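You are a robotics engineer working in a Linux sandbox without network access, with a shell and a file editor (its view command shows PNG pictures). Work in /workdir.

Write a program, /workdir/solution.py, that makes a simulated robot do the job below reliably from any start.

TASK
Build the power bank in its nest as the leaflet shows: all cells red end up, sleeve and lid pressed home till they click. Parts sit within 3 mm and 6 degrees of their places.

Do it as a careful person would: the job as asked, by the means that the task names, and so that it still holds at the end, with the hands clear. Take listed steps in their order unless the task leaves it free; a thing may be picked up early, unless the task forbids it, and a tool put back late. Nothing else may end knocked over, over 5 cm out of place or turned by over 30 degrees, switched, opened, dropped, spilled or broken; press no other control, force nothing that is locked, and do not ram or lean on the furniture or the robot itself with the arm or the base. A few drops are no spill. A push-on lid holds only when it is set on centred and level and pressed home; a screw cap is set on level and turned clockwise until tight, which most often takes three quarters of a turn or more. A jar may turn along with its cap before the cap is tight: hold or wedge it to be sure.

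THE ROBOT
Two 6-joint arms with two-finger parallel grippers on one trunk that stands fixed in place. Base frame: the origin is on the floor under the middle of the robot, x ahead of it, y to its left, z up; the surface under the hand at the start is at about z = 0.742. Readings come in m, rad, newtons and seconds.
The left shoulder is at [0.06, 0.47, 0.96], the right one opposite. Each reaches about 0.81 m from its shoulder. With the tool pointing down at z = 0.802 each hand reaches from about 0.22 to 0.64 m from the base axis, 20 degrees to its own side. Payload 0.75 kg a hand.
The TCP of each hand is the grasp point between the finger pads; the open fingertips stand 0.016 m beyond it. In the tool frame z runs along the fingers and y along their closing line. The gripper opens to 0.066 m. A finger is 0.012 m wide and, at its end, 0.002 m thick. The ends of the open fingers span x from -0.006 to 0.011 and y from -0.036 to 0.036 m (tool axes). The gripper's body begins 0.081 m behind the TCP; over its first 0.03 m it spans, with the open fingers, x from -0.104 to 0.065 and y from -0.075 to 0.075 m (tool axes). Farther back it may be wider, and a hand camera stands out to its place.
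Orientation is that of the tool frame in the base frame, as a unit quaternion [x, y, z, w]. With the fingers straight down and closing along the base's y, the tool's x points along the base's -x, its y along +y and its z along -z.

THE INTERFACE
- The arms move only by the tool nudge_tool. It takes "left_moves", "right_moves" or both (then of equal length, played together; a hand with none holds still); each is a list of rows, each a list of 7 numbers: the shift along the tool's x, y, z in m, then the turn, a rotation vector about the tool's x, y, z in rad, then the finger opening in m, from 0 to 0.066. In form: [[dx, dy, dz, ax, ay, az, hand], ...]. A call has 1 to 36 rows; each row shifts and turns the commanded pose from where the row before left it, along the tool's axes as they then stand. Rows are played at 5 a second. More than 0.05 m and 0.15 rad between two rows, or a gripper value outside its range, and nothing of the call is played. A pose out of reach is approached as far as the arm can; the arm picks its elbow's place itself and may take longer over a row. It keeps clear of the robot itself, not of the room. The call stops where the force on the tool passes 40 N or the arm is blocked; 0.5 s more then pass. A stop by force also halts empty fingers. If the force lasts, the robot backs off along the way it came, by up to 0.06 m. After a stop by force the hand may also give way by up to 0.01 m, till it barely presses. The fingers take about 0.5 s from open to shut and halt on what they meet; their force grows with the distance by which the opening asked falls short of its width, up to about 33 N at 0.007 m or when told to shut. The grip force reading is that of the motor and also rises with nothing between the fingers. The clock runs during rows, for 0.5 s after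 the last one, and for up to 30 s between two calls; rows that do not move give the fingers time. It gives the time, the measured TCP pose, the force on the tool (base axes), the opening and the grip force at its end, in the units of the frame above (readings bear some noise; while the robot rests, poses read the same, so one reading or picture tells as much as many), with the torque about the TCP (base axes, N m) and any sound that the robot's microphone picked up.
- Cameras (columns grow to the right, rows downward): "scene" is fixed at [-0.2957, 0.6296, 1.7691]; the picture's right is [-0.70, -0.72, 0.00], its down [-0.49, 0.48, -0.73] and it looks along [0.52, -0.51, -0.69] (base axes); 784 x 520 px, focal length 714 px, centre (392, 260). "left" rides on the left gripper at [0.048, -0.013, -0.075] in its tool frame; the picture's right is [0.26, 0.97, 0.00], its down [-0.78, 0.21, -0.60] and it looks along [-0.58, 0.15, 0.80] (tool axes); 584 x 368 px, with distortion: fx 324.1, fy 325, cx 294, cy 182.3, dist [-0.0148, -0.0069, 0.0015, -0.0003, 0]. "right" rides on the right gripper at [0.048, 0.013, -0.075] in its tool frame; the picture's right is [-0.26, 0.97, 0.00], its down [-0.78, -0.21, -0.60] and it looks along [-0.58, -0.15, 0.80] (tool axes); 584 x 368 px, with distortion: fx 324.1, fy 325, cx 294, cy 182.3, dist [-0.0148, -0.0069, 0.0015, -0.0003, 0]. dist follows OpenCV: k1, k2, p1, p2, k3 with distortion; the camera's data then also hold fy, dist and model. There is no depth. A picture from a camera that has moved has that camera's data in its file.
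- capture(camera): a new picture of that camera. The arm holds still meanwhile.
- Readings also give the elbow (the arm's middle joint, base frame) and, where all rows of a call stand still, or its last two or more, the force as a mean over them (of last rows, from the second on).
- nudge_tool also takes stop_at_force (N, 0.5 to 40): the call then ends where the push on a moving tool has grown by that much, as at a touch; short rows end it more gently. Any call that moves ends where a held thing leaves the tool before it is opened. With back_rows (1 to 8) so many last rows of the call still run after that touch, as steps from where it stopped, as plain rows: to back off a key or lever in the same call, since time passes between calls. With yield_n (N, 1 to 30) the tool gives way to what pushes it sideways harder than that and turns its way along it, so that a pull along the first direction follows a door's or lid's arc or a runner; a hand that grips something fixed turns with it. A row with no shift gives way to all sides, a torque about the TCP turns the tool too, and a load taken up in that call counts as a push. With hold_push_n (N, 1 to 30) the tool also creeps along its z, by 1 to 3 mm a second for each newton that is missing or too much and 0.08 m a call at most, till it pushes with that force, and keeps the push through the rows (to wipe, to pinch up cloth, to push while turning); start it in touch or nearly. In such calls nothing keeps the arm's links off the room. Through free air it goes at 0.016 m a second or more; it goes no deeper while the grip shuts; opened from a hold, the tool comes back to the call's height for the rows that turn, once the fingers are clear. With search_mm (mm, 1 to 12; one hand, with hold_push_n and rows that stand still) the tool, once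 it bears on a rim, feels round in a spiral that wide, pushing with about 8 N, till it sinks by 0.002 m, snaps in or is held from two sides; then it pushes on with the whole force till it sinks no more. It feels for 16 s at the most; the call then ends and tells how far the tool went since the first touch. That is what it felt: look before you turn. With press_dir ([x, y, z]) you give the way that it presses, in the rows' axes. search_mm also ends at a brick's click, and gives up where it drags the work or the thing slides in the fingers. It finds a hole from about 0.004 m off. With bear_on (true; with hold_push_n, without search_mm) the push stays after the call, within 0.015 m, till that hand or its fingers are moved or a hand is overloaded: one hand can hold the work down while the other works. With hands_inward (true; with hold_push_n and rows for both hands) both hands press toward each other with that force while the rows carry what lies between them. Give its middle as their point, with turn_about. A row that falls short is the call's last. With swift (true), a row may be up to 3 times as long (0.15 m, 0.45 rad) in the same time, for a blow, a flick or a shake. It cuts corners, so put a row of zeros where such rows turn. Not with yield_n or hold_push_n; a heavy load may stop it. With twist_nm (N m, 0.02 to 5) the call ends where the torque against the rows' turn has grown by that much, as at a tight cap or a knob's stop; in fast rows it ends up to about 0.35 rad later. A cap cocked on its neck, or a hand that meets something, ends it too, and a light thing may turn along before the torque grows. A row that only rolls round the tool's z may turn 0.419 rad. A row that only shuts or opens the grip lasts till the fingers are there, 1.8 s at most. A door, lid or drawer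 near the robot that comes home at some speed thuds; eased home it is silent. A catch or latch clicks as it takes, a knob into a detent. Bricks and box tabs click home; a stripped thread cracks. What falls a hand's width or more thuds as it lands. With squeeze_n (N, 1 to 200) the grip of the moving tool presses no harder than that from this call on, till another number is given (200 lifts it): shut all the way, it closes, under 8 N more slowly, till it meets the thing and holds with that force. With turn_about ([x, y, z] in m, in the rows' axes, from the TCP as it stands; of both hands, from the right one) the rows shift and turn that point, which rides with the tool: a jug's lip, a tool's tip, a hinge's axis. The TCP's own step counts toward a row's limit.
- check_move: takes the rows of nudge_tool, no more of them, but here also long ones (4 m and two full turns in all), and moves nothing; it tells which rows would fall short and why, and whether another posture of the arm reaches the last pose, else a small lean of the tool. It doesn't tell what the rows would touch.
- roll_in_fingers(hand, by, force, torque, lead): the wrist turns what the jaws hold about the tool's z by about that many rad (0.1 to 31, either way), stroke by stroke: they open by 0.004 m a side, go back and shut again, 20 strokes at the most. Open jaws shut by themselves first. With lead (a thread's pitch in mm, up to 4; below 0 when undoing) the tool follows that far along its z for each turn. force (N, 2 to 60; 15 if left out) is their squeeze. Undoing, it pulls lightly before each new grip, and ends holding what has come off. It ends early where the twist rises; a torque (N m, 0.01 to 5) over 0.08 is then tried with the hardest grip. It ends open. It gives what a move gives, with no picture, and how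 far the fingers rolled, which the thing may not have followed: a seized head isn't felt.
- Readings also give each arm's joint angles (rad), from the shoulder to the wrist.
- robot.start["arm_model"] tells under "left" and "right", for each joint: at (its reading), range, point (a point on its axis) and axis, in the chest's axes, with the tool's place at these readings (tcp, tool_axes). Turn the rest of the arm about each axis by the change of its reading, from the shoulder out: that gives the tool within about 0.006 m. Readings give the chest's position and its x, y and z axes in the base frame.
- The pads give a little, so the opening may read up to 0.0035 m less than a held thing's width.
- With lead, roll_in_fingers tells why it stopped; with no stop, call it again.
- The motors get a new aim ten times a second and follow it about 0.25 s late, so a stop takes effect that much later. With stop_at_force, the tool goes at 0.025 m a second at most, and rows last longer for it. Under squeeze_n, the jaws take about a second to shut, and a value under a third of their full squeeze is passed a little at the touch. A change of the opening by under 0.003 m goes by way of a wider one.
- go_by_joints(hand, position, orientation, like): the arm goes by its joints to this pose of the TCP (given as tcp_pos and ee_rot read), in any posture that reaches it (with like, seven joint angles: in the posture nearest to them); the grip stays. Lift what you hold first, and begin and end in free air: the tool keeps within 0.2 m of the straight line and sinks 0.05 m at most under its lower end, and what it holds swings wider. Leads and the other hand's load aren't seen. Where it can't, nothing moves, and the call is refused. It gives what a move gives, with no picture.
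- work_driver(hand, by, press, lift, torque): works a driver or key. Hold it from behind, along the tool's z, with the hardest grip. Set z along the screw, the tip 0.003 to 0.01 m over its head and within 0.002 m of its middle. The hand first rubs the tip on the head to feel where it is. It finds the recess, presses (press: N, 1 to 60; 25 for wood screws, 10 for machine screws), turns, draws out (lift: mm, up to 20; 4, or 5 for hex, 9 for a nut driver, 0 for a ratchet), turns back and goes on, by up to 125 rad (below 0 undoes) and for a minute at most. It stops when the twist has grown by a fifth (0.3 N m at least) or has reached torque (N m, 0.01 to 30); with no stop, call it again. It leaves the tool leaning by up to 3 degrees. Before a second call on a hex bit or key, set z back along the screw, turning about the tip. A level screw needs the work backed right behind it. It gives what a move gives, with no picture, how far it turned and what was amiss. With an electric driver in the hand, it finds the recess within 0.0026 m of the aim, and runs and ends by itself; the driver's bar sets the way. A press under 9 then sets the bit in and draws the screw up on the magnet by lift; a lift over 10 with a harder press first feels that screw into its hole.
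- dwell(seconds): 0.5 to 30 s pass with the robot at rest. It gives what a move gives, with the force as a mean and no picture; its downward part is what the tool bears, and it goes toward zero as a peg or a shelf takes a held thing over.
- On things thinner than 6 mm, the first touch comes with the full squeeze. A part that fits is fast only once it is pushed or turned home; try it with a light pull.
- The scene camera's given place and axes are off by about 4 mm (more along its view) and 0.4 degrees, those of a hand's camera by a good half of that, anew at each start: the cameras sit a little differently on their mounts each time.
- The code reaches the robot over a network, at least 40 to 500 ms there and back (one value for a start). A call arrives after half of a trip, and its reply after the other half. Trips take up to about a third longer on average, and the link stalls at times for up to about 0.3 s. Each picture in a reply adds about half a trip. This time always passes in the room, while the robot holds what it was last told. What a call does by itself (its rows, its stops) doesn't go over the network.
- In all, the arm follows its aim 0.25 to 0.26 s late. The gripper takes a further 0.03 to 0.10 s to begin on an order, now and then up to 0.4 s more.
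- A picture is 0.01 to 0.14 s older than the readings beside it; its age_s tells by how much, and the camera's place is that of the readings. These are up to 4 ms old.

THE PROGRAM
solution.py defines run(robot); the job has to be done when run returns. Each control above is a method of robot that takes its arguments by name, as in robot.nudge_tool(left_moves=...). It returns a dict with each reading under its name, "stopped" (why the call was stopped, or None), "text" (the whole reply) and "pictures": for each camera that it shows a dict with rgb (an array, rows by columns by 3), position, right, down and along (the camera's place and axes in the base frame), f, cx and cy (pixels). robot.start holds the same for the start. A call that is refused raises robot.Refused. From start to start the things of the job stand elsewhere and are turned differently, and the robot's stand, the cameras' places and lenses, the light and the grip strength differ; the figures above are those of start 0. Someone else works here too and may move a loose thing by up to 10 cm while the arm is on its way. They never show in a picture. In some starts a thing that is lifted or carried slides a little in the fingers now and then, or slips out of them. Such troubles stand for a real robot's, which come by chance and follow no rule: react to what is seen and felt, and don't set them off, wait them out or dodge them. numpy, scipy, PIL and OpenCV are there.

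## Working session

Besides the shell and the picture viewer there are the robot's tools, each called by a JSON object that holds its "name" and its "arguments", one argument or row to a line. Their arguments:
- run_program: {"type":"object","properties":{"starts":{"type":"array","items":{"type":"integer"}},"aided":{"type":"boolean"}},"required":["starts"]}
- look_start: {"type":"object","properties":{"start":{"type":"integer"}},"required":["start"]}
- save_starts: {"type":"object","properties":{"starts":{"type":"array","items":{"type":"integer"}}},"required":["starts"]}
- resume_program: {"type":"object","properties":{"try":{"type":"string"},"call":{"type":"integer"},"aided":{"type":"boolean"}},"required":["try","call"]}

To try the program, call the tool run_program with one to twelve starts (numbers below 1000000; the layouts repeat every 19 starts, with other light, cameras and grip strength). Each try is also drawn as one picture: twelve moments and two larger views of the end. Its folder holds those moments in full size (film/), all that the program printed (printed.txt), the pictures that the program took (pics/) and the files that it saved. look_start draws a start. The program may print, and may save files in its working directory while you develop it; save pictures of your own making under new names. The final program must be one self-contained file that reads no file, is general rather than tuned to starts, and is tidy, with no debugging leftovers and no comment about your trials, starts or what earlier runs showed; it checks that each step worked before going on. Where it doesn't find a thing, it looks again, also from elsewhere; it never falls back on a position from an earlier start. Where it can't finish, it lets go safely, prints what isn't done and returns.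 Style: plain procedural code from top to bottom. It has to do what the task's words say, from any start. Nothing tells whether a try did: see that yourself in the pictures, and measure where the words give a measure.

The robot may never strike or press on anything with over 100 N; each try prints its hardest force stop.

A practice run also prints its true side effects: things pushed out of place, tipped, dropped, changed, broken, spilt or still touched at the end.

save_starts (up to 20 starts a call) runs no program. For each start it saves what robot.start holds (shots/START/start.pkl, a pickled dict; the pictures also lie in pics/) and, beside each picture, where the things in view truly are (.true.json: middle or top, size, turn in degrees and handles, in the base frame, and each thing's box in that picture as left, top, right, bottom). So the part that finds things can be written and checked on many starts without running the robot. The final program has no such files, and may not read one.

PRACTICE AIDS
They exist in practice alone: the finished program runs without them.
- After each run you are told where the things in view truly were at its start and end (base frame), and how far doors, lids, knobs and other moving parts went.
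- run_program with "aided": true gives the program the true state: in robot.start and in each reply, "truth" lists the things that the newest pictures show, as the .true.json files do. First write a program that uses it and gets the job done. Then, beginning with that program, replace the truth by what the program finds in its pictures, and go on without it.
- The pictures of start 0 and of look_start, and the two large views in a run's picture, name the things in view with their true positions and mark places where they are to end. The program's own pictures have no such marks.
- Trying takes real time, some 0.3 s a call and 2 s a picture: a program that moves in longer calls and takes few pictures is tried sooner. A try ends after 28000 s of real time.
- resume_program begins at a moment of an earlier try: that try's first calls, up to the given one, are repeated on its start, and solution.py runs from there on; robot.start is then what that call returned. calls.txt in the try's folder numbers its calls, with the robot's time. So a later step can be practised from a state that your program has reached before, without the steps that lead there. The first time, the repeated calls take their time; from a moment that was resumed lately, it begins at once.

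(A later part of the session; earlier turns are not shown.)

```bash
cd /workdir; sed -n '/  at /,$p' runs/057_start52/dbg.txt | sed -e 's/ F -\?[0-9].* lead .* dq/ dq/' | cut -c1-130; cat src/l_find.py
```

```text
[830]   at -0.5 -0.2 2.6 -0.8 0.5 0.1 lift 0.0025 p -1.4
[832]    heard snap
[836]   look6r: nest 1.00/0.2/0.0 lid 0.77/1.0/2.0
[838]   face 450.4 6.9 839.2 lid right
[839]   look7r: nest 0.91/0.2/0.0 lid 0.85/1.0/0.4
[839]   NEST True -0.8 -0.6 84.7 0.1 0.0 1.0
[840] !! left []
[840] !! lid <snap> | calls 840 views 8 cpu 6
# ----------------------------------------------------------------------------
# Finding things: rough poses from colours and outlines, then a fit of the shape.
# ----------------------------------------------------------------------------

WORK_AREA = np.array([(0.16, -0.66), (0.8, 0.58)])
LYING = resting(KINDS["cell"].form, about_y(np.pi / 2))
UNSEEN = 0.4
GRAZING = 0.3
COLOURS = {  # lowest and highest hue, saturation and value; black's value is told in that of the fingers
    "red": ((-20, 0.12, 0.2), (17, 1, 9)),
    "orange": ((12, 0.3, 0.45), (44, 1, 9)),
    "yellow": ((36, 0.25, 0.35), (66, 1, 9)),
    "green": ((120, 0.15, 0.08), (172, 1, 9)),
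    "teal": ((168, 0.4, 0.04), (203, 1, 9)),
    "mat": ((198, 0.3, 0.12), (220, 0.85, 9)),
    "blue": ((214, 0.2, 0.3), (245, 1, 9)),
    "ground": ((-30, 0.25, 0.12), (330, 1, 9)),
    "dark": ((-30, 0, 0), (330, 0.28, 0.65)),
    "black": ((-30, 0, 0), (330, 0.25, 2.3)),
    "grey": ((-30, 0, 0.1), (330, 0.28, 9)),
    "pale": ((-30, 0, 0.4), (330, 0.28, 9)),
}


def ground(pitch):
    xs, ys = (np.arange(low, high, pitch) for low, high in WORK_AREA.T)
    return np.array(np.meshgrid(xs, ys, TABLE, indexing="ij"))[..., 0].transpose(1, 2, 0)


PITCH = 10 * MM
GROUND = ground(PITCH)


def within_bounds(job, points):
    """Whether points lie between the table's edge, which runs just before the mat, and the wall, and not
    at the next workplace."""
    x, y, edge = points[..., 0], points[..., 1], GROUND[np.argmax(job.mat.sum(axis=1) > 15), 0, 0] - 0.03
    return (x > edge) & (x < job.arms["left"].fence - 0.02) & (np.abs(y - job.named["leaflet"].pose[1, 3]) < 0.6)


def finger_tint(view):
    """The camera's colour cast, read off the black fingers."""
    pixels = project(view, apply(tool_pose(view.arm), cloud_on(view.jaws)))
    colours = sample(view.rgb, pixels[None, in_picture(view, pixels)])[0] + 1.0
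    return np.median(colours / colours.mean(axis=1, keepdims=True), axis=0).astype("f4")


def colour_map(view, colour):
    """1 where the picture has this colour, 0 where it has not, and UNSEEN on the fingers and the border."""
    if colour not in view.colours:
        hsv = cv2.cvtColor(cv2.GaussianBlur(view.rgb, (0, 0), 0.6) / (255 * view.arm.tint), cv2.COLOR_RGB2HSV)
        hsv[..., 0] = (hsv[..., 0] + 30) % 360 - 30
        fingers = np.zeros(hsv.shape[:2], "u1")
        for corners in view.jaws["solids"]:
            pixels = project(view, apply(view.pose @ inv(view.arm.mount), corners[corners[:, 2] > -60 * MM]))
            cv2.fillConvexPoly(fingers, cv2.convexHull(pixels.astype("i4")), 1)
        if colour == "black":
            hsv[..., 2] /= np.median(hsv[fingers > 0, 2])
        shares = np.where(fingers, UNSEEN, cv2.inRange(hsv, *np.array(COLOURS[colour], float)) / 255).astype("f4")
        shares[(0, -1), :] = shares[:, (0, -1)] = UNSEEN
        view.colours[colour] = shares
    return view.colours[colour]


def share_of(view, colour, points):
    """For each row of points, the share that has this colour."""
    return pick(colour_map(view, colour), project(view, points)).mean(axis=-1)


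def in_range(view, thing, points):
    return np.linalg.norm(points - view.pose[:3, 3], axis=-1) < 0.45 + 2 * thing.form["radius"]


def laid_out(spots, points):
    """The points, turned and shifted for each of the spots (x, y, yaw)."""
    flat = (points[:, 0] + 1j * points[:, 1]) * np.exp(1j * spots[:, 2:]) + spots[:, :1] + 1j * spots[:, 1:2]
    return np.stack([flat.real, flat.imag, np.broadcast_to(points[:, 2], flat.shape)], axis=-1)


def spots_round(spots, steps):
    return (spots[:, None] + np.array(list(itertools.product((-1, 0, 1), repeat=3))) * steps).reshape(-1, 3)


def colour_of(thing):
    return "black" if thing.fallen and thing.colour == "dark" else thing.colour


def colour_score(view, thing, stance, spots):
    """The share of a thing that has its colour. A fallen one also has to stand out from what is round
    it, and must not be seen edge on, where any straight line would pass for it."""
    middle = thing.form["middle"]
    body = middle + 0.75 * (some_of(thing.cloud, 14) - middle)
    score = share_of(view, colour_of(thing), laid_out(spots, apply(stance, body)))
    if thing.fallen and thing.folds < ROUND:
        around = rim(0, 0, 2 * thing.form["high"][0] / MM + 24, thing.width / MM + 24, 12, thing.height / MM / 2)
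        around = laid_out(spots, apply(stance, some_of(around[0][1][:, :3], 12)))
        score *= np.minimum(2.5 * (1 - share_of(view, colour_of(thing), around)), 1)
        origins, tips = np.moveaxis(laid_out(spots, apply(stance, np.array([middle, middle + UP]))), 1, 0)
        score *= np.abs((unit(view.pose[:3, 3] - origins) * (tips - origins)).sum(axis=1)) > GRAZING
    for colour, points in thing.marks if stance[2, 2] > 0.5 else ():
        score *= np.minimum(2 * share_of(view, colour, laid_out(spots, apply(stance, points))), 1)
    return score


def outline_score(view, thing, stance, spots, slack):
    """How well the picture bears out the edges that show from above; for a fallen thing, from the camera's side."""
    toward = view.pose[:2, 3] - spots[:, :2]
    quarters = np.round((np.arctan2(toward[:, 1], toward[:, 0]) - spots[:, 2]) / (np.pi / 2)) % 4 * thing.fallen
    scores = np.zeros(len(spots))
    for quarter in np.unique(quarters):
        eye, own = apply(inv(stance), about_z(quarter * np.pi / 2) @ (0.5 * thing.fallen, 0, 2)), quarters == quarter
        rows = edges_seen_from(thing.form, eye)
        rows = some_of(rows[~hidden(thing.form, np.eye(4), eye, rows[:, :3])], 48)
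        pixels = project(view, laid_out(spots[own], apply(stance, rows[:, :3])))
        tangents = project(view, laid_out(spots[own], apply(stance, rows[:, :3] + MM * rows[:, 3:6]))) - pixels
        layer = np.round(np.arctan2(tangents[..., 0], -tangents[..., 1]) * BEARINGS / (2 * np.pi)).astype(int)
        evidence = pick(evidence_maps(view, slack), pixels, BEARINGS + layer % BEARINGS)
        scores[own] = evidence @ rows[:, 10] / (255 * rows[:, 10].sum())
    return scores


def best_apart(spots, scores, apart, count):
    """The best of the spots, no two of which are nearer to each other than `apart` on all axes."""
    best, scores = [], scores.copy()
    while len(best) < count and scores.max(initial=0) > 0:
        best.append(scores.argmax())
        away = spots - spots[best[-1]]
        scores[(np.abs(np.c_[away[:, :2], wrap(away[:, 2])]) < apart).all(axis=1)] = 0
    return best


def rough_poses(job, view, thing, stance, blinds, count):
    """Where things of this kind may stand in the picture, the likeliest first."""
    pitch = max(4 * MM, thing.form["radius"] / 10)
    turns = 2 * np.pi / (thing.folds if abs(stance[2, 2]) > 0.99 else 1 if thing.fallen else 2)
    steps = np.array([pitch, pitch, min(turns, max(pitch / thing.form["radius"] * 2, 10 * DEG))])
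    middles = ground(pitch).reshape(-1, 3) * (1, 1, 0) + apply(stance, thing.form["middle"])
    near = pick(cv2.dilate(colour_map(view, colour_of(thing)), np.ones((7, 7))), project(view, middles)) > 0.5
    if thing.fallen:
        near &= within_bounds(job, middles)
    middles = middles[near & in_range(view, thing, middles)]
    middles = middles[unhidden(view, middles, blinds)]
    yaws = np.arange(0, turns - 0.01, steps[2])
    spots = some_of(np.c_[np.repeat(middles[:, :2], len(yaws), axis=0), np.tile(yaws, len(middles))], 30000)
    for slack, keep in ((4, 60), (3, 30), (2, count)):
        scores = colour_score(view, thing, stance, spots)
        order = np.argsort(-scores)[:min(np.sum(scores > 0.45), 6000)]
        spots, scores = spots[order], scores[order] * outline_score(view, thing, stance, spots[order], slack)
        best = best_apart(spots, scores, (2.5 * pitch, 2.5 * pitch, 0.5), keep)
        found, steps = [(scores[k], level((*spots[k, :2], 0), spots[k, 2]) @ stance) for k in best], steps / 2
        spots = spots_round(spots[best], steps)
    return found


def end_over_end(T):
    return T @ pose(UP * 65 * MM, about_y(np.pi))


def red_end_seen(view, T, blinds):
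    """Whether the top of a cell at T is its red end; None if the picture shows neither end well."""
    for is_top, end in ((True, T), (False, end_over_end(T))):
        points = apply(end, ring(0, 0, 12, 64.5)[0][1][:, :3])
        facing = unit(view.pose[:3, 3] - points.mean(axis=0)) @ end[:3, 2]
        points = points[unhidden(view, points, blinds)]
        if facing > 0.38 and len(points) >= 6:
            red, green = (share_of(view, colour, points) for colour in ("red", "green"))
            return is_top if red > 0.3 else not is_top if green > 0.8 and red == 0 else None
    return None


def lies_flat(thing, T):
    """Whether a thing at T lies on the mat with one of its faces."""
    return np.abs(T[2, :3]).max() > np.cos(2 * DEG) and abs(lowest_of([(thing.form, T)]) - MAT) < MM


def at_rest(thing, T, shift, yaw):
    """What is known of a thing found at T: it rests on something, and one that is not upright may lean."""
    if thing.fallen:
        height, tilt = (1, 0.7) if lies_flat(thing, T) else (7, 8)
    else:
        height, tilt = (4, 4) if tilt_of(T) > 0.5 else (thing.foot[1] / MM, 0.5)
    return free_axes(thing, T, (shift, shift, height), tilt, yaw)


def keep_above_mat(job, thing):
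    """Tells the filter that a thing's lowest corner is not below the mat."""
    for _ in range(3):
        corner = min(apply(thing.pose, thing.form["corners"]), key=lambda point: point[2])
        if corner[2] < MAT - MM:
            row = np.zeros(len(job.spread))
            row[thing.slot:thing.slot + 6] = carried_to(thing.pose[:3, 3], corner)[2]
            doubt(job, thing, spread_of((0, 0, (MAT - corner[2]) / MM), 0))
            gain = job.spread @ row / (row @ job.spread @ row + (0.5 * MM) ** 2)
            correct(job, gain * (MAT - corner[2]))
            job.spread -= np.outer(gain, row @ job.spread)


def stances_of(job, thing):
    """The poses over the ground in which to look for a thing, in groups that are tried one after the
    other. A thing that fell may lie any way up, lean on something, or lie on top of something."""
    if not thing.fallen:
        return [[raised(stance, TABLE + thing.foot[0])] for stance in [np.eye(4)] + [LYING] * (thing.kind == "cell")]
    tops = [apply(other.pose, UP * other.height)[2] - MAT for other in job.things if other.built]
    floors = np.unique(np.round(np.r_[0, 1, np.array(tops) / (12 * MM)])) * 12 * MM + MAT
    eighths = range(-7 if thing.folds == 1 else 0, 9)
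    turns = [(0, k) for k in eighths] + [(k, 0) for k in eighths if k % 8 and thing.folds < ROUND]
    return [[raised(resting(thing.form, turn(np.array([x, y, 0]) * np.pi / 8)), floor)
             for x, y in turns for floor in (floors if (x + y) % 4 == 0 else floors[:1])]]


def first_fit(job, view, thing, T, blinds):
    """Fits a thing near a rough pose, whose distance is less sure than its direction."""
    thing.pose = T
    rows = errors_in_view(job, view.arm, thing)[:, :48]
    ray = unit(middle_of(thing) - view.pose[:3, 3])
    across = (np.eye(3) - np.outer(ray, ray)) @ carried_to(T[:3, 3], middle_of(thing))[:3]
    thing.pose = None
    spread = rows @ job.spread[:48, :48] @ rows.T + at_rest(thing, T, 60, 6) + spread_of(0.1, 0.1)
    spread = np.linalg.inv(np.linalg.inv(spread) + across.T @ across / (2 * MM + thing.form["radius"] / 30) ** 2)
    return locate(view, thing.form, T, spread, blinds)


def overlaps(job, thing, T):
    """Whether a thing at T would stand where another one is. One that fell may be in or on a built one."""
    middle = thing.form["middle"]
    core = apply(T, middle + 0.6 * (some_of(thing.cloud, 60) - middle))
    for other in known(job):
        local = apply(inv(pose_of(other)), core)
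        inside = ((local > other.form["low"]) & (local < other.form["high"])).all(axis=1)
        holds = (other.kind, thing.kind) in (("stand", "cell"), ("nest", "cell"))
        if inside.mean() > 0.4 and not holds and not (thing.fallen and other.built and other.colour != thing.colour):
            return True
    return False


def floats(job, thing, T):
    """Whether a thing at T would hang in the air."""
    return (lowest_of([(thing.form, T)]) > TABLE + 25 * MM
            and distance_to(thing.form, T, cloud_of(known(job))) > 10 * MM)


def ways_up(thing, T):
    """T, and for a fallen thing also T turned over in each way that keeps its outline."""
    if not thing.fallen or thing.kind == "cell":
        return [T]
    middle = pose(UP * thing.height / 2)
    poses = [T @ middle @ pose(R=turn(np.pi * axis)) @ inv(middle) for axis in np.eye(3)[:3 if thing.folds == 1 else 1]]
    return [T] + [raised(P, lowest_of([(thing.form, T)]) - lowest_of([(thing.form, P)])) for P in poses]


def proposals(job, view, thing):
    """Good fits of a thing in this picture, each with its rough pose; those that fall a little short are
    kept as hints. Of a fallen thing's fits only the best one is given, and rather a flat one."""
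    blinds, fits = blinds_for(job, view), []
    for stances in stances_of(job, thing):
        rough = [(score + 0.1 * thing.fallen * lies_flat(thing, T), T)
                 for stance in stances for score, T in rough_poses(job, view, thing, stance, blinds, 4)
                 if score > 0.3 and not (thing.fallen and (floats(job, thing, T) or overlaps(job, thing, T)))]
        for score, T in [(score, P) for score, T in sorted(rough, key=lambda option: -option[0])[:14] for P in ways_up(thing, T)]:
            good, whole = thing.good, 0.85 if thing.kind == "stand" else 0.6
            if thing.kind == "cell" and tilt_of(T) > 0.5:
                good, whole, T = 0.75, 0.9, end_over_end(T) if red_end_seen(view, T, blinds) == False else T
            elif thing.fallen:
                good = max(good, 0.77 * (tilt_of(T) > 0.5)) - 0.1 * lies_flat(thing, T)
            fit = first_fit(job, view, thing, T, blinds)
            if not fit or overlaps(job, thing, fit.pose):
                continue
            if thing.fallen and colour_score(view, thing, fit.pose, np.zeros((1, 3))) < 0.65:
                continue
            promise = fit.support - good + 0.15 * min(fit.shown - whole, 0)
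            if fit.support > good and fit.shown > whole:
                fits.append((fit, T, thing))
            elif promise > (-0.05 if thing.kind == "stand" else -0.12) and fit.shown > 0.4:
                job.hints.append(Record(thing=thing, pose=fit.pose, promise=promise + score / 2))
        if fits:
            break
    fits.sort(key=lambda proposal: -proposal[0].evidence - 15 * lies_flat(thing, proposal[1]))
    return fits[:1] if thing.fallen else fits


def discover(job, view):
    """Looks in a picture for all things whose place is not known. Where two would fit, the better fit wins."""
    while True:
        missing = {thing.kind: thing for thing in job.things if thing.pose is None and thing.kind in KINDS}
        found = [proposal for thing in missing.values() for proposal in proposals(job, view, thing)]
        if not found:
            return
        fit, T, thing = max(found, key=lambda proposal: proposal[0].support)
        believe(job, thing, T, at_rest(thing, T, 60, 30))
        absorb(job, view, thing, fit)
        thing.sightings, thing.ends_seen = [], int(thing.kind != "cell")
        note_sighting(job, view, thing)


def note_sighting(job, view, thing):
    """For a cell, each picture that shows one of its ends votes on which way round it is."""
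    thing.sightings.append(unit(middle_of(thing) - view.pose[:3, 3]))
    thing.misses = 0
    right_way = red_end_seen(view, thing.pose, blinds_for(job, view, thing)) if thing.kind == "cell" else None
    thing.ends_seen += {True: 1, False: -1, None: 0}[right_way]
    if thing.ends_seen < 0:
        turn_ends(job, thing)
    if thing.fallen:
        keep_above_mat(job, thing)


def turn_ends(job, cell):
    believe(job, cell, end_over_end(cell.pose), free_axes(cell, cell.pose, 3, 4, 4))
    cell.ends_seen = 1


def find_leaflet(job, views):
    """The leaflet stands where its margins look pale in all pictures, and the table shows round its foot."""
    def agreement(spots, gap):
        def on_face(x, z):
            return x * MM, (z * 96 / 265 - 96) * MM, z * MM + TABLE

        along, heights = np.linspace(-190, 190, 12), np.linspace(10, 70, 4)
        inside = [on_face(x, gap) for x in along] + [on_face(k * (210 - gap), z) for k in SIDES for z in heights]
        outside = [(x * MM, (-96 - gap) * MM, TABLE) for x in along]
        outside += [on_face(k * (210 + gap), z) for k in SIDES for z in heights]
        inside, outside = laid_out(spots, np.array(inside)), laid_out(spots, np.array(outside))
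        return sum(share_of(view, "pale", inside) + share_of(view, "ground", outside) for view in views)

    for view in views:
        view.pose = tool_pose(view.arm, view.joints) @ view.arm.mount
    steps = np.array([24 * MM, 24 * MM, 8 * DEG])
    spots = np.array([(x, y, yaw) for x, y, _ in ground(steps[0]).reshape(-1, 3) if x > 0.4
                      for yaw in np.arange(-138 * DEG, -41 * DEG, steps[2])])
    for gap in (18, 10, 5, 3):
        best, steps = spots[np.argsort(-agreement(spots, gap))[:12]], steps / 2
        spots = spots_round(best, steps)
    return level((*best[0, :2], TABLE - 2 * MM), best[0, 2])
```

```bash
cd /workdir; wc -l src/*.py; cat dev/mk.sh; ls runs | tail -20
```

```text
    87 src/a_geom.py
   150 src/b_shape.py
   185 src/c_parts.py
    68 src/d_kin.py
   196 src/e_vision.py
   127 src/f_belief.py
   136 src/g_motion.py
    50 src/h_look.py
   138 src/i_room.py
   156 src/j_plan.py
   333 src/l_find.py
   184 src/m_search.py
   267 src/n_handle.py
   357 src/o_main.py
  2434 total
#!/bin/bash
cd /workdir; cat src/*.py "$@" > solution.py; python -m pyflakes solution.py 2>/dev/null; python -c "import ast;ast.parse(open('solution.py').read())"
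039_start53
039_start57
040_start52
041_start52
042_start52
043_start52
044_start52
045_start52
046_start52
047_start52
048_start52
049_start52
050_start52
051_start52
052_start52
053_start52
054_start52
055_start52
056_start52
057_start52
```

```bash
cd /workdir; cat src/l_find.py src/m_search.py
```

```text
# ----------------------------------------------------------------------------
# Finding things: rough poses from colours and outlines, then a fit of the shape.
# ----------------------------------------------------------------------------

WORK_AREA = np.array([(0.16, -0.66), (0.8, 0.58)])
LYING = resting(KINDS["cell"].form, about_y(np.pi / 2))
UNSEEN = 0.4
GRAZING = 0.3
COLOURS = {  # lowest and highest hue, saturation and value; black's value is told in that of the fingers
    "red": ((-20, 0.12, 0.2), (17, 1, 9)),
    "orange": ((12, 0.3, 0.45), (44, 1, 9)),
    "yellow": ((36, 0.25, 0.35), (66, 1, 9)),
    "green": ((120, 0.15, 0.08), (172, 1, 9)),
    "teal": ((168, 0.4, 0.04), (203, 1, 9)),
    "mat": ((198, 0.3, 0.12), (220, 0.85, 9)),
    "blue": ((214, 0.2, 0.3), (245, 1, 9)),
    "ground": ((-30, 0.25, 0.12), (330, 1, 9)),
    "dark": ((-30, 0, 0), (330, 0.28, 0.65)),
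    "black": ((-30, 0, 0), (330, 0.25, 2.3)),
    "grey": ((-30, 0, 0.1), (330, 0.28, 9)),
    "pale": ((-30, 0, 0.4), (330, 0.28, 9)),
}


def ground(pitch):
    xs, ys = (np.arange(low, high, pitch) for low, high in WORK_AREA.T)
    return np.array(np.meshgrid(xs, ys, TABLE, indexing="ij"))[..., 0].transpose(1, 2, 0)


PITCH = 10 * MM
GROUND = ground(PITCH)


def within_bounds(job, points):
    """Whether points lie between the table's edge, which runs just before the mat, and the wall, and not
    at the next workplace."""
    x, y, edge = points[..., 0], points[..., 1], GROUND[np.argmax(job.mat.sum(axis=1) > 15), 0, 0] - 0.03
    return (x > edge) & (x < job.arms["left"].fence - 0.02) & (np.abs(y - job.named["leaflet"].pose[1, 3]) < 0.6)


def finger_tint(view):
    """The camera's colour cast, read off the black fingers."""
    pixels = project(view, apply(tool_pose(view.arm), cloud_on(view.jaws)))
    colours = sample(view.rgb, pixels[None, in_picture(view, pixels)])[0] + 1.0
    return np.median(colours / colours.mean(axis=1, keepdims=True), axis=0).astype("f4")


def colour_map(view, colour):
    """1 where the picture has this colour, 0 where it has not, and UNSEEN on the fingers and the border."""
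    if colour not in view.colours:
        hsv = cv2.cvtColor(cv2.GaussianBlur(view.rgb, (0, 0), 0.6) / (255 * view.arm.tint), cv2.COLOR_RGB2HSV)
        hsv[..., 0] = (hsv[..., 0] + 30) % 360 - 30
        fingers = np.zeros(hsv.shape[:2], "u1")
        for corners in view.jaws["solids"]:
            pixels = project(view, apply(view.pose @ inv(view.arm.mount), corners[corners[:, 2] > -60 * MM]))
            cv2.fillConvexPoly(fingers, cv2.convexHull(pixels.astype("i4")), 1)
        if colour == "black":
            hsv[..., 2] /= np.median(hsv[fingers > 0, 2])
        shares = np.where(fingers, UNSEEN, cv2.inRange(hsv, *np.array(COLOURS[colour], float)) / 255).astype("f4")
        shares[(0, -1), :] = shares[:, (0, -1)] = UNSEEN
        view.colours[colour] = shares
    return view.colours[colour]


def share_of(view, colour, points):
    """For each row of points, the share that has this colour."""
    return pick(colour_map(view, colour), project(view, points)).mean(axis=-1)


def in_range(view, thing, points):
    return np.linalg.norm(points - view.pose[:3, 3], axis=-1) < 0.45 + 2 * thing.form["radius"]


def laid_out(spots, points):
    """The points, turned and shifted for each of the spots (x, y, yaw)."""
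    flat = (points[:, 0] + 1j * points[:, 1]) * np.exp(1j * spots[:, 2:]) + spots[:, :1] + 1j * spots[:, 1:2]
    return np.stack([flat.real, flat.imag, np.broadcast_to(points[:, 2], flat.shape)], axis=-1)


def spots_round(spots, steps):
    return (spots[:, None] + np.array(list(itertools.product((-1, 0, 1), repeat=3))) * steps).reshape(-1, 3)


def colour_of(thing):
    return "black" if thing.fallen and thing.colour == "dark" else thing.colour


def colour_score(view, thing, stance, spots):
    """The share of a thing that has its colour. A fallen one also has to stand out from what is round
    it, and must not be seen edge on, where any straight line would pass for it."""
    middle = thing.form["middle"]
    body = middle + 0.75 * (some_of(thing.cloud, 14) - middle)
    score = share_of(view, colour_of(thing), laid_out(spots, apply(stance, body)))
    if thing.fallen and thing.folds < ROUND:
        around = rim(0, 0, 2 * thing.form["high"][0] / MM + 24, thing.width / MM + 24, 12, thing.height / MM / 2)
        around = laid_out(spots, apply(stance, some_of(around[0][1][:, :3], 12)))
        score *= np.minimum(2.5 * (1 - share_of(view, colour_of(thing), around)), 1)
        origins, tips = np.moveaxis(laid_out(spots, apply(stance, np.array([middle, middle + UP]))), 1, 0)
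        score *= np.abs((unit(view.pose[:3, 3] - origins) * (tips - origins)).sum(axis=1)) > GRAZING
    for colour, points in thing.marks if stance[2, 2] > 0.5 else ():
        score *= np.minimum(2 * share_of(view, colour, laid_out(spots, apply(stance, points))), 1)
    return score


def outline_score(view, thing, stance, spots, slack):
    """How well the picture bears out the edges that show from above; for a fallen thing, from the camera's side."""
    toward = view.pose[:2, 3] - spots[:, :2]
    quarters = np.round((np.arctan2(toward[:, 1], toward[:, 0]) - spots[:, 2]) / (np.pi / 2)) % 4 * thing.fallen
    scores = np.zeros(len(spots))
    for quarter in np.unique(quarters):
        eye, own = apply(inv(stance), about_z(quarter * np.pi / 2) @ (0.5 * thing.fallen, 0, 2)), quarters == quarter
        rows = edges_seen_from(thing.form, eye)
        rows = some_of(rows[~hidden(thing.form, np.eye(4), eye, rows[:, :3])], 48)
        pixels = project(view, laid_out(spots[own], apply(stance, rows[:, :3])))
        tangents = project(view, laid_out(spots[own], apply(stance, rows[:, :3] + MM * rows[:, 3:6]))) - pixels
        layer = np.round(np.arctan2(tangents[..., 0], -tangents[..., 1]) * BEARINGS / (2 * np.pi)).astype(int)
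        evidence = pick(evidence_maps(view, slack), pixels, BEARINGS + layer % BEARINGS)
        scores[own] = evidence @ rows[:, 10] / (255 * rows[:, 10].sum())
    return scores


def best_apart(spots, scores, apart, count):
    """The best of the spots, no two of which are nearer to each other than `apart` on all axes."""
    best, scores = [], scores.copy()
    while len(best) < count and scores.max(initial=0) > 0:
        best.append(scores.argmax())
        away = spots - spots[best[-1]]
        scores[(np.abs(np.c_[away[:, :2], wrap(away[:, 2])]) < apart).all(axis=1)] = 0
    return best


def rough_poses(job, view, thing, stance, blinds, count):
    """Where things of this kind may stand in the picture, the likeliest first."""
    pitch = max(4 * MM, thing.form["radius"] / 10)
    turns = 2 * np.pi / (thing.folds if abs(stance[2, 2]) > 0.99 else 1 if thing.fallen else 2)
    steps = np.array([pitch, pitch, min(turns, max(pitch / thing.form["radius"] * 2, 10 * DEG))])
    middles = ground(pitch).reshape(-1, 3) * (1, 1, 0) + apply(stance, thing.form["middle"])
    near = pick(cv2.dilate(colour_map(view, colour_of(thing)), np.ones((7, 7))), project(view, middles)) > 0.5
    if thing.fallen:
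        near &= within_bounds(job, middles)
    middles = middles[near & in_range(view, thing, middles)]
    middles = middles[unhidden(view, middles, blinds)]
    yaws = np.arange(0, turns - 0.01, steps[2])
    spots = some_of(np.c_[np.repeat(middles[:, :2], len(yaws), axis=0), np.tile(yaws, len(middles))], 30000)
    for slack, keep in ((4, 60), (3, 30), (2, count)):
        scores = colour_score(view, thing, stance, spots)
        order = np.argsort(-scores)[:min(np.sum(scores > 0.45), 6000)]
        spots, scores = spots[order], scores[order] * outline_score(view, thing, stance, spots[order], slack)
        best = best_apart(spots, scores, (2.5 * pitch, 2.5 * pitch, 0.5), keep)
        found, steps = [(scores[k], level((*spots[k, :2], 0), spots[k, 2]) @ stance) for k in best], steps / 2
        spots = spots_round(spots[best], steps)
    return found


def end_over_end(T):
    return T @ pose(UP * 65 * MM, about_y(np.pi))


def red_end_seen(view, T, blinds):
    """Whether the top of a cell at T is its red end; None if the picture shows neither end well."""
    for is_top, end in ((True, T), (False, end_over_end(T))):
        points = apply(end, ring(0, 0, 12, 64.5)[0][1][:, :3])
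        facing = unit(view.pose[:3, 3] - points.mean(axis=0)) @ end[:3, 2]
        points = points[unhidden(view, points, blinds)]
        if facing > 0.38 and len(points) >= 6:
            red, green = (share_of(view, colour, points) for colour in ("red", "green"))
            return is_top if red > 0.3 else not is_top if green > 0.8 and red == 0 else None
    return None


def lies_flat(thing, T):
    """Whether a thing at T lies on the mat with one of its faces."""
    return np.abs(T[2, :3]).max() > np.cos(2 * DEG) and abs(lowest_of([(thing.form, T)]) - MAT) < MM


def at_rest(thing, T, shift, yaw):
    """What is known of a thing found at T: it rests on something, and one that is not upright may lean."""
    if thing.fallen:
        height, tilt = (1, 0.7) if lies_flat(thing, T) else (7, 8)
    else:
        height, tilt = (4, 4) if tilt_of(T) > 0.5 else (thing.foot[1] / MM, 0.5)
    return free_axes(thing, T, (shift, shift, height), tilt, yaw)


def keep_above_mat(job, thing):
    """Tells the filter that a thing's lowest corner is not below the mat."""
    for _ in range(3):
        corner = min(apply(thing.pose, thing.form["corners"]), key=lambda point: point[2])
        if corner[2] < MAT - MM:
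            row = np.zeros(len(job.spread))
            row[thing.slot:thing.slot + 6] = carried_to(thing.pose[:3, 3], corner)[2]
            doubt(job, thing, spread_of((0, 0, (MAT - corner[2]) / MM), 0))
            gain = job.spread @ row / (row @ job.spread @ row + (0.5 * MM) ** 2)
            correct(job, gain * (MAT - corner[2]))
            job.spread -= np.outer(gain, row @ job.spread)


def stances_of(job, thing):
    """The poses over the ground in which to look for a thing, in groups that are tried one after the
    other. A thing that fell may lie any way up, lean on something, or lie on top of something."""
    if not thing.fallen:
        return [[raised(stance, TABLE + thing.foot[0])] for stance in [np.eye(4)] + [LYING] * (thing.kind == "cell")]
    tops = [apply(other.pose, UP * other.height)[2] - MAT for other in job.things if other.built]
    floors = np.unique(np.round(np.r_[0, 1, np.array(tops) / (12 * MM)])) * 12 * MM + MAT
    eighths = range(-7 if thing.folds == 1 else 0, 9)
    turns = [(0, k) for k in eighths] + [(k, 0) for k in eighths if k % 8 and thing.folds < ROUND]
    return [[raised(resting(thing.form, turn(np.array([x, y, 0]) * np.pi / 8)), floor)
             for x, y in turns for floor in (floors if (x + y) % 4 == 0 else floors[:1])]]


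def first_fit(job, view, thing, T, blinds):
    """Fits a thing near a rough pose, whose distance is less sure than its direction."""
    thing.pose = T
    rows = errors_in_view(job, view.arm, thing)[:, :48]
    ray = unit(middle_of(thing) - view.pose[:3, 3])
    across = (np.eye(3) - np.outer(ray, ray)) @ carried_to(T[:3, 3], middle_of(thing))[:3]
    thing.pose = None
    spread = rows @ job.spread[:48, :48] @ rows.T + at_rest(thing, T, 60, 6) + spread_of(0.1, 0.1)
    spread = np.linalg.inv(np.linalg.inv(spread) + across.T @ across / (2 * MM + thing.form["radius"] / 30) ** 2)
    return locate(view, thing.form, T, spread, blinds)


def overlaps(job, thing, T):
    """Whether a thing at T would stand where another one is. One that fell may be in or on a built one."""
    middle = thing.form["middle"]
    core = apply(T, middle + 0.6 * (some_of(thing.cloud, 60) - middle))
    for other in known(job):
        local = apply(inv(pose_of(other)), core)
        inside = ((local > other.form["low"]) & (local < other.form["high"])).all(axis=1)
        holds = (other.kind, thing.kind) in (("stand", "cell"), ("nest", "cell"))
        if inside.mean() > 0.4 and not holds and not (thing.fallen and other.built and other.colour != thing.colour):
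            return True
    return False


def floats(job, thing, T):
    """Whether a thing at T would hang in the air."""
    return (lowest_of([(thing.form, T)]) > TABLE + 25 * MM
            and distance_to(thing.form, T, cloud_of(known(job))) > 10 * MM)


def ways_up(thing, T):
    """T, and for a fallen thing also T turned over in each way that keeps its outline."""
    if not thing.fallen or thing.kind == "cell":
        return [T]
    middle = pose(UP * thing.height / 2)
    poses = [T @ middle @ pose(R=turn(np.pi * axis)) @ inv(middle) for axis in np.eye(3)[:3 if thing.folds == 1 else 1]]
    return [T] + [raised(P, lowest_of([(thing.form, T)]) - lowest_of([(thing.form, P)])) for P in poses]


def proposals(job, view, thing):
    """Good fits of a thing in this picture, each with its rough pose; those that fall a little short are
    kept as hints. Of a fallen thing's fits only the best one is given, and rather a flat one."""
    blinds, fits = blinds_for(job, view), []
    for stances in stances_of(job, thing):
        rough = [(score + 0.1 * thing.fallen * lies_flat(thing, T), T)
                 for stance in stances for score, T in rough_poses(job, view, thing, stance, blinds, 4)
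                 if score > 0.3 and not (thing.fallen and (floats(job, thing, T) or overlaps(job, thing, T)))]
        for score, T in [(score, P) for score, T in sorted(rough, key=lambda option: -option[0])[:14] for P in ways_up(thing, T)]:
            good, whole = thing.good, 0.85 if thing.kind == "stand" else 0.6
            if thing.kind == "cell" and tilt_of(T) > 0.5:
                good, whole, T = 0.75, 0.9, end_over_end(T) if red_end_seen(view, T, blinds) == False else T
            elif thing.fallen:
                good = max(good, 0.77 * (tilt_of(T) > 0.5)) - 0.1 * lies_flat(thing, T)
            fit = first_fit(job, view, thing, T, blinds)
            if not fit or overlaps(job, thing, fit.pose):
                continue
            if thing.fallen and colour_score(view, thing, fit.pose, np.zeros((1, 3))) < 0.65:
                continue
            promise = fit.support - good + 0.15 * min(fit.shown - whole, 0)
            if fit.support > good and fit.shown > whole:
                fits.append((fit, T, thing))
            elif promise > (-0.05 if thing.kind == "stand" else -0.12) and fit.shown > 0.4:
                job.hints.append(Record(thing=thing, pose=fit.pose, promise=promise + score / 2))
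        if fits:
            break
    fits.sort(key=lambda proposal: -proposal[0].evidence - 15 * lies_flat(thing, proposal[1]))
    return fits[:1] if thing.fallen else fits


def discover(job, view):
    """Looks in a picture for all things whose place is not known. Where two would fit, the better fit wins."""
    while True:
        missing = {thing.kind: thing for thing in job.things if thing.pose is None and thing.kind in KINDS}
        found = [proposal for thing in missing.values() for proposal in proposals(job, view, thing)]
        if not found:
            return
        fit, T, thing = max(found, key=lambda proposal: proposal[0].support)
        believe(job, thing, T, at_rest(thing, T, 60, 30))
        absorb(job, view, thing, fit)
        thing.sightings, thing.ends_seen = [], int(thing.kind != "cell")
        note_sighting(job, view, thing)


def note_sighting(job, view, thing):
    """For a cell, each picture that shows one of its ends votes on which way round it is."""
    thing.sightings.append(unit(middle_of(thing) - view.pose[:3, 3]))
    thing.misses = 0
    right_way = red_end_seen(view, thing.pose, blinds_for(job, view, thing)) if thing.kind == "cell" else None
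    thing.ends_seen += {True: 1, False: -1, None: 0}[right_way]
    if thing.ends_seen < 0:
        turn_ends(job, thing)
    if thing.fallen:
        keep_above_mat(job, thing)


def turn_ends(job, cell):
    believe(job, cell, end_over_end(cell.pose), free_axes(cell, cell.pose, 3, 4, 4))
    cell.ends_seen = 1


def find_leaflet(job, views):
    """The leaflet stands where its margins look pale in all pictures, and the table shows round its foot."""
    def agreement(spots, gap):
        def on_face(x, z):
            return x * MM, (z * 96 / 265 - 96) * MM, z * MM + TABLE

        along, heights = np.linspace(-190, 190, 12), np.linspace(10, 70, 4)
        inside = [on_face(x, gap) for x in along] + [on_face(k * (210 - gap), z) for k in SIDES for z in heights]
        outside = [(x * MM, (-96 - gap) * MM, TABLE) for x in along]
        outside += [on_face(k * (210 + gap), z) for k in SIDES for z in heights]
        inside, outside = laid_out(spots, np.array(inside)), laid_out(spots, np.array(outside))
        return sum(share_of(view, "pale", inside) + share_of(view, "ground", outside) for view in views)

    for view in views:
        view.pose = tool_pose(view.arm, view.joints) @ view.arm.mount
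    steps = np.array([24 * MM, 24 * MM, 8 * DEG])
    spots = np.array([(x, y, yaw) for x, y, _ in ground(steps[0]).reshape(-1, 3) if x > 0.4
                      for yaw in np.arange(-138 * DEG, -41 * DEG, steps[2])])
    for gap in (18, 10, 5, 3):
        best, steps = spots[np.argsort(-agreement(spots, gap))[:12]], steps / 2
        spots = spots_round(best, steps)
    return level((*best[0, :2], TABLE - 2 * MM), best[0, 2])
# ----------------------------------------------------------------------------
# Searching: where to point a camera, and what to conclude from what it shows.
# ----------------------------------------------------------------------------

FIRST_VIEWS = (  # the point looked at, heading and slant in degrees, and distance; for the left arm
    ((0.42, 0.10), -15, 33, 0.40), ((0.28, 0.08), -20, 18, 0.35), ((0.30, 0.34), 0, 15, 0.35),
    ((0.43, 0.34), 0, 28, 0.37), ((0.59, 0.32), 0, 42, 0.42), ((0.60, 0.10), -10, 48, 0.55))


def loose_things(job):
    return [thing for thing in known(job) if thing.width and not thing.holder and not thing.built]


def is_sure(thing):
    """A thing is surely there once it has been seen from two directions."""
    return thing.ends_seen > 0 and (np.array(thing.sightings) @ thing.sightings[0]).min() < np.cos(10 * DEG)


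def lose(job, thing):
    """Forgets where a thing is; the search for it will begin there."""
    near = np.exp(-(np.linalg.norm((GROUND - middle_of(thing))[..., :2], axis=2) / 0.12) ** 2)
    job.unseen = np.maximum(job.unseen * (0.25 if thing.fallen or is_sure(thing) else 1), 0.1 + near)
    job.mat &= near < 0.88
    thing.pose = thing.holder = None
    job.hints, job.followed = [], []


def unsettle(job, thing):
    """Has a thing looked for afresh from the side before anything relies on its place."""
    doubt(job, thing, free_axes(thing, thing.pose, (4, 4, 2), 3, 5))
    thing.sightings, thing.misses = thing.sightings[-1:], 0


def mistaken(job, view, thing, fit):
    """Whether the thing turned half round, or another of its colour and width, fits the picture better."""
    blinds, spread = blinds_for(job, view, thing), at_rest(thing, thing.pose, 1.5, 1.5)
    rivals = [locate(view, other.form, thing.pose @ level((0, 0, 0), yaw), spread, blinds)
              for other in job.things if (other.colour, other.width) == (thing.colour, thing.width) and not other.built
              for yaw in (0, np.pi)[other is thing:3 - min(other.folds, 2)]]
    return any(rival.support > fit.support + 0.06 for rival in filter(None, rivals))


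def note_ground(job, view):
    """Keeps the maps of where bare mat is, and of where nobody has looked yet or something new lies."""
    points = GROUND.reshape(-1, 3)
    blinds = [(form, T, 4 * MM) for form, T, _ in blinds_for(job, view)]
    away = np.linalg.norm(points - view.pose[:3, 3], axis=1)
    seen = unhidden(view, points, blinds) & (away < 0.5)
    bare = share_of(view, "mat", points[seen, None]) > 0.5
    job.unseen.flat[seen] = np.where(job.mat.flat[seen] & ~bare, 0.5, job.unseen.flat[seen] * away[seen] * 1.2)
    job.mat.flat[seen] = bare
    for thing in loose_things(job):
        if lies_flat(thing, thing.pose):
            job.mat.flat[hidden(thing.form, thing.pose, middle_of(thing) + 3 * UP, points, 8 * MM)] = True


def take_stock(job, arm):
    """One picture of the table: confirms things, forgets those that are not there, and finds new ones."""
    things = [thing for thing in known(job) if thing.kind in ("nest", "stand")] + loose_things(job)
    view = look(job, arm, things)
    for thing in things:
        fit = view.fits[thing.name]
        if fit and fit.shown > 0.6 and in_range(view, thing, middle_of(thing)):
            if fit.counts and thing.width and thing.folds < ROUND and not is_lying(thing) and mistaken(job, view, thing, fit):
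                thing.misses = 2
            elif fit.counts and fit.support > thing.good - 0.1:
                note_sighting(job, view, thing)
            elif fit.shown > 0.8 and not fit.counts and not thing.built:
                thing.misses += 1
        if thing.misses >= min(len(thing.sightings), 2):
            lose(job, thing)
    discover(job, view)
    note_ground(job, view)
    return view


def camera_toward(target, heading, slant, distance):
    """A camera pose that shows the target in the part of the picture that the fingers leave free."""
    ray = about_z(heading) @ about_y(np.pi - slant) @ UP
    return pose(target - distance * ray, about_z(heading) @ about_y(np.pi - slant - 17 * DEG) @ about_z(np.pi / 2))


def face(job, target, distance, thing=None):
    """Takes a free hand to where its camera sees the target, from a direction not yet tried; gives its arm."""
    cameras = np.array([camera_toward(target, heading * DEG, slant * DEG, distance * farther)
                        for heading in range(0, 360, 20) for slant in (8, 22, 36, 50) for farther in (1, 1.3)])
    rays = unit(target - cameras[:, :3, 3])
    shunned = [ray for point, ray in job.faced[-30:] if size(point - target) < 0.04] + (thing.sightings if thing else [])
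    costs = sum(3 * np.exp((rays @ ray - 1) / 0.03) for ray in shunned) + np.tile((0, 1), len(rays) // 2)
    if thing and (not thing.ends_seen or is_lying(thing) and thing.folds < ROUND):
        costs = costs + 5 * (np.abs(rays @ thing.pose[:3, 2]) < 0.5)
    options = []
    for arm in job.arms.values():
        tools = cameras @ inv(arm.mount)
        effort = 0.3 * np.linalg.norm(motor_angles(arm, tools) - arm.joints, axis=1) + posture_cost(arm, tools)
        options += [(cost, arm, tool, ray) for cost, tool, ray in zip(costs + effort, tools, rays)
                    if np.isfinite(cost) and not load_of(job, arm)]
    cloud, others = cloud_of(known(job)), [other for other in known(job) if other is not thing]
    for _, arm, tool, ray in sorted(options, key=lambda option: option[0]):
        eye = (tool @ arm.mount)[:3, 3]
        if (not any(hidden(other.form, pose_of(other), eye, target[None] - 12 * MM * ray, 3 * MM) for other in others)
                and room_at(job, arm, motor_angles(arm, tool), cloud) > 25 * MM):
            job.faced.append((target, ray))
            arm.opening = WIDE_OPEN
            travel(job, arm, tool)
            return arm
    return None


def least_seen(job):
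    """The patch of open table that most needs a look; on or near the mat, and rather where no mat showed."""
    points = GROUND.reshape(-1, 3)
    for thing in known(job):
        job.unseen.flat[hidden(thing.form, pose_of(thing), middle_of(thing) + 3 * UP, points, 4 * MM)] = 0
    beside_mat = cv2.distanceTransform(np.uint8(~job.mat), cv2.DIST_L2, 3) * PITCH
    aside = np.maximum(np.abs(GROUND[..., 1] - job.named["leaflet"].pose[1, 3]) - 0.4, 0)
    need = job.unseen ** 2 * (3 - 2 * job.mat) / (1 + (beside_mat / 0.06) ** 2 + (aside / 0.04) ** 2)
    inside = within_bounds(job, GROUND)
    return points[(cv2.GaussianBlur(need * inside, (0, 0), 2) * inside).argmax()]


def best_hint(job):
    """The most promising near miss of a thing that is still missing; each place is looked at twice at most."""
    missing = {thing.kind for thing in job.things if thing.pose is None}
    hints = [hint for hint in job.hints
             if hint.thing.kind in missing and within_bounds(job, hint.pose[:3, 3])
             and sum(size(point - hint.pose[:3, 3]) < 0.04 for point in job.followed) < 2
             and not overlaps(job, hint.thing, hint.pose)]
    return max(hints, key=lambda hint: hint.promise + (hint.thing.kind == "stand"), default=None)


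def look_at(job, target, distance, thing=None):
    with contextlib.suppress(Trouble):
        arm = face(job, target, distance, thing)
        if arm:
            take_stock(job, arm)


def search(job, most=40):
    """Looks round till every thing has been found and seen from two sides, with so many pictures at most.
    A part that stays missing is taken to have fallen. The cell stand is only in the way, so it is looked
    for only where there is a hint of it."""
    for count in range(most):
        for thing in job.things:
            thing.fallen |= count == 14 and thing.pose is None and thing.width > 0
        thing = next((thing for thing in known(job) if thing.kind in KINDS and not is_sure(thing)), None)
        missing, hint = any(thing.pose is None for thing in job.things if thing.kind != "stand"), best_hint(job)
        if hint and (hint.thing.kind == "stand" or not thing and count % 3 < 2):
            job.followed.append(hint.pose[:3, 3])
            look_at(job, apply(hint.pose, hint.thing.form["middle"]), 0.17 + hint.thing.form["radius"])
        elif thing:
            sightings = len(thing.sightings)
            look_at(job, middle_of(thing), 0.17 + thing.form["radius"], thing)
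            if thing.pose is not None and len(thing.sightings) == sightings:
                thing.misses += 0.5
                if thing.misses >= 1.5:
                    lose(job, thing)
        elif missing:
            target = least_seen(job)
            look_at(job, target + 5 * MM * UP, 0.28)
            job.unseen[np.linalg.norm(GROUND - target, axis=2) < 0.04] *= 0.5
        else:
            return


def survey(job):
    """A first look from high above the near edge of the table, where nothing tall can be in the way."""
    views = []
    for arm, side in zip(job.arms.values(), SIDES):
        for (x, y), heading, slant, distance in FIRST_VIEWS:
            camera = camera_toward(np.array([x, side * y, TABLE]), side * heading * DEG, slant * DEG, distance)
            with contextlib.suppress(Trouble):
                travel(job, arm, camera @ inv(arm.mount))
            views.append(take_stock(job, arm))
    leaflet, T = job.named["leaflet"], find_leaflet(job, views)
    for thing in known(job):
        if hidden(leaflet.form, T, views[-1].pose[:3, 3], middle_of(thing)[None], -10 * MM) and not is_sure(thing):
            lose(job, thing)
    for arm in job.arms.values():
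        arm.fence = T[0, 3] + 75 * MM
    if job.named["nest"].pose is None:
        believe(job, leaflet, T, spread_of(0, 0))
    else:
        believe_on(job, leaflet, job.named["nest"], inv(job.named["nest"].pose) @ T, spread_of(0, 0))
```

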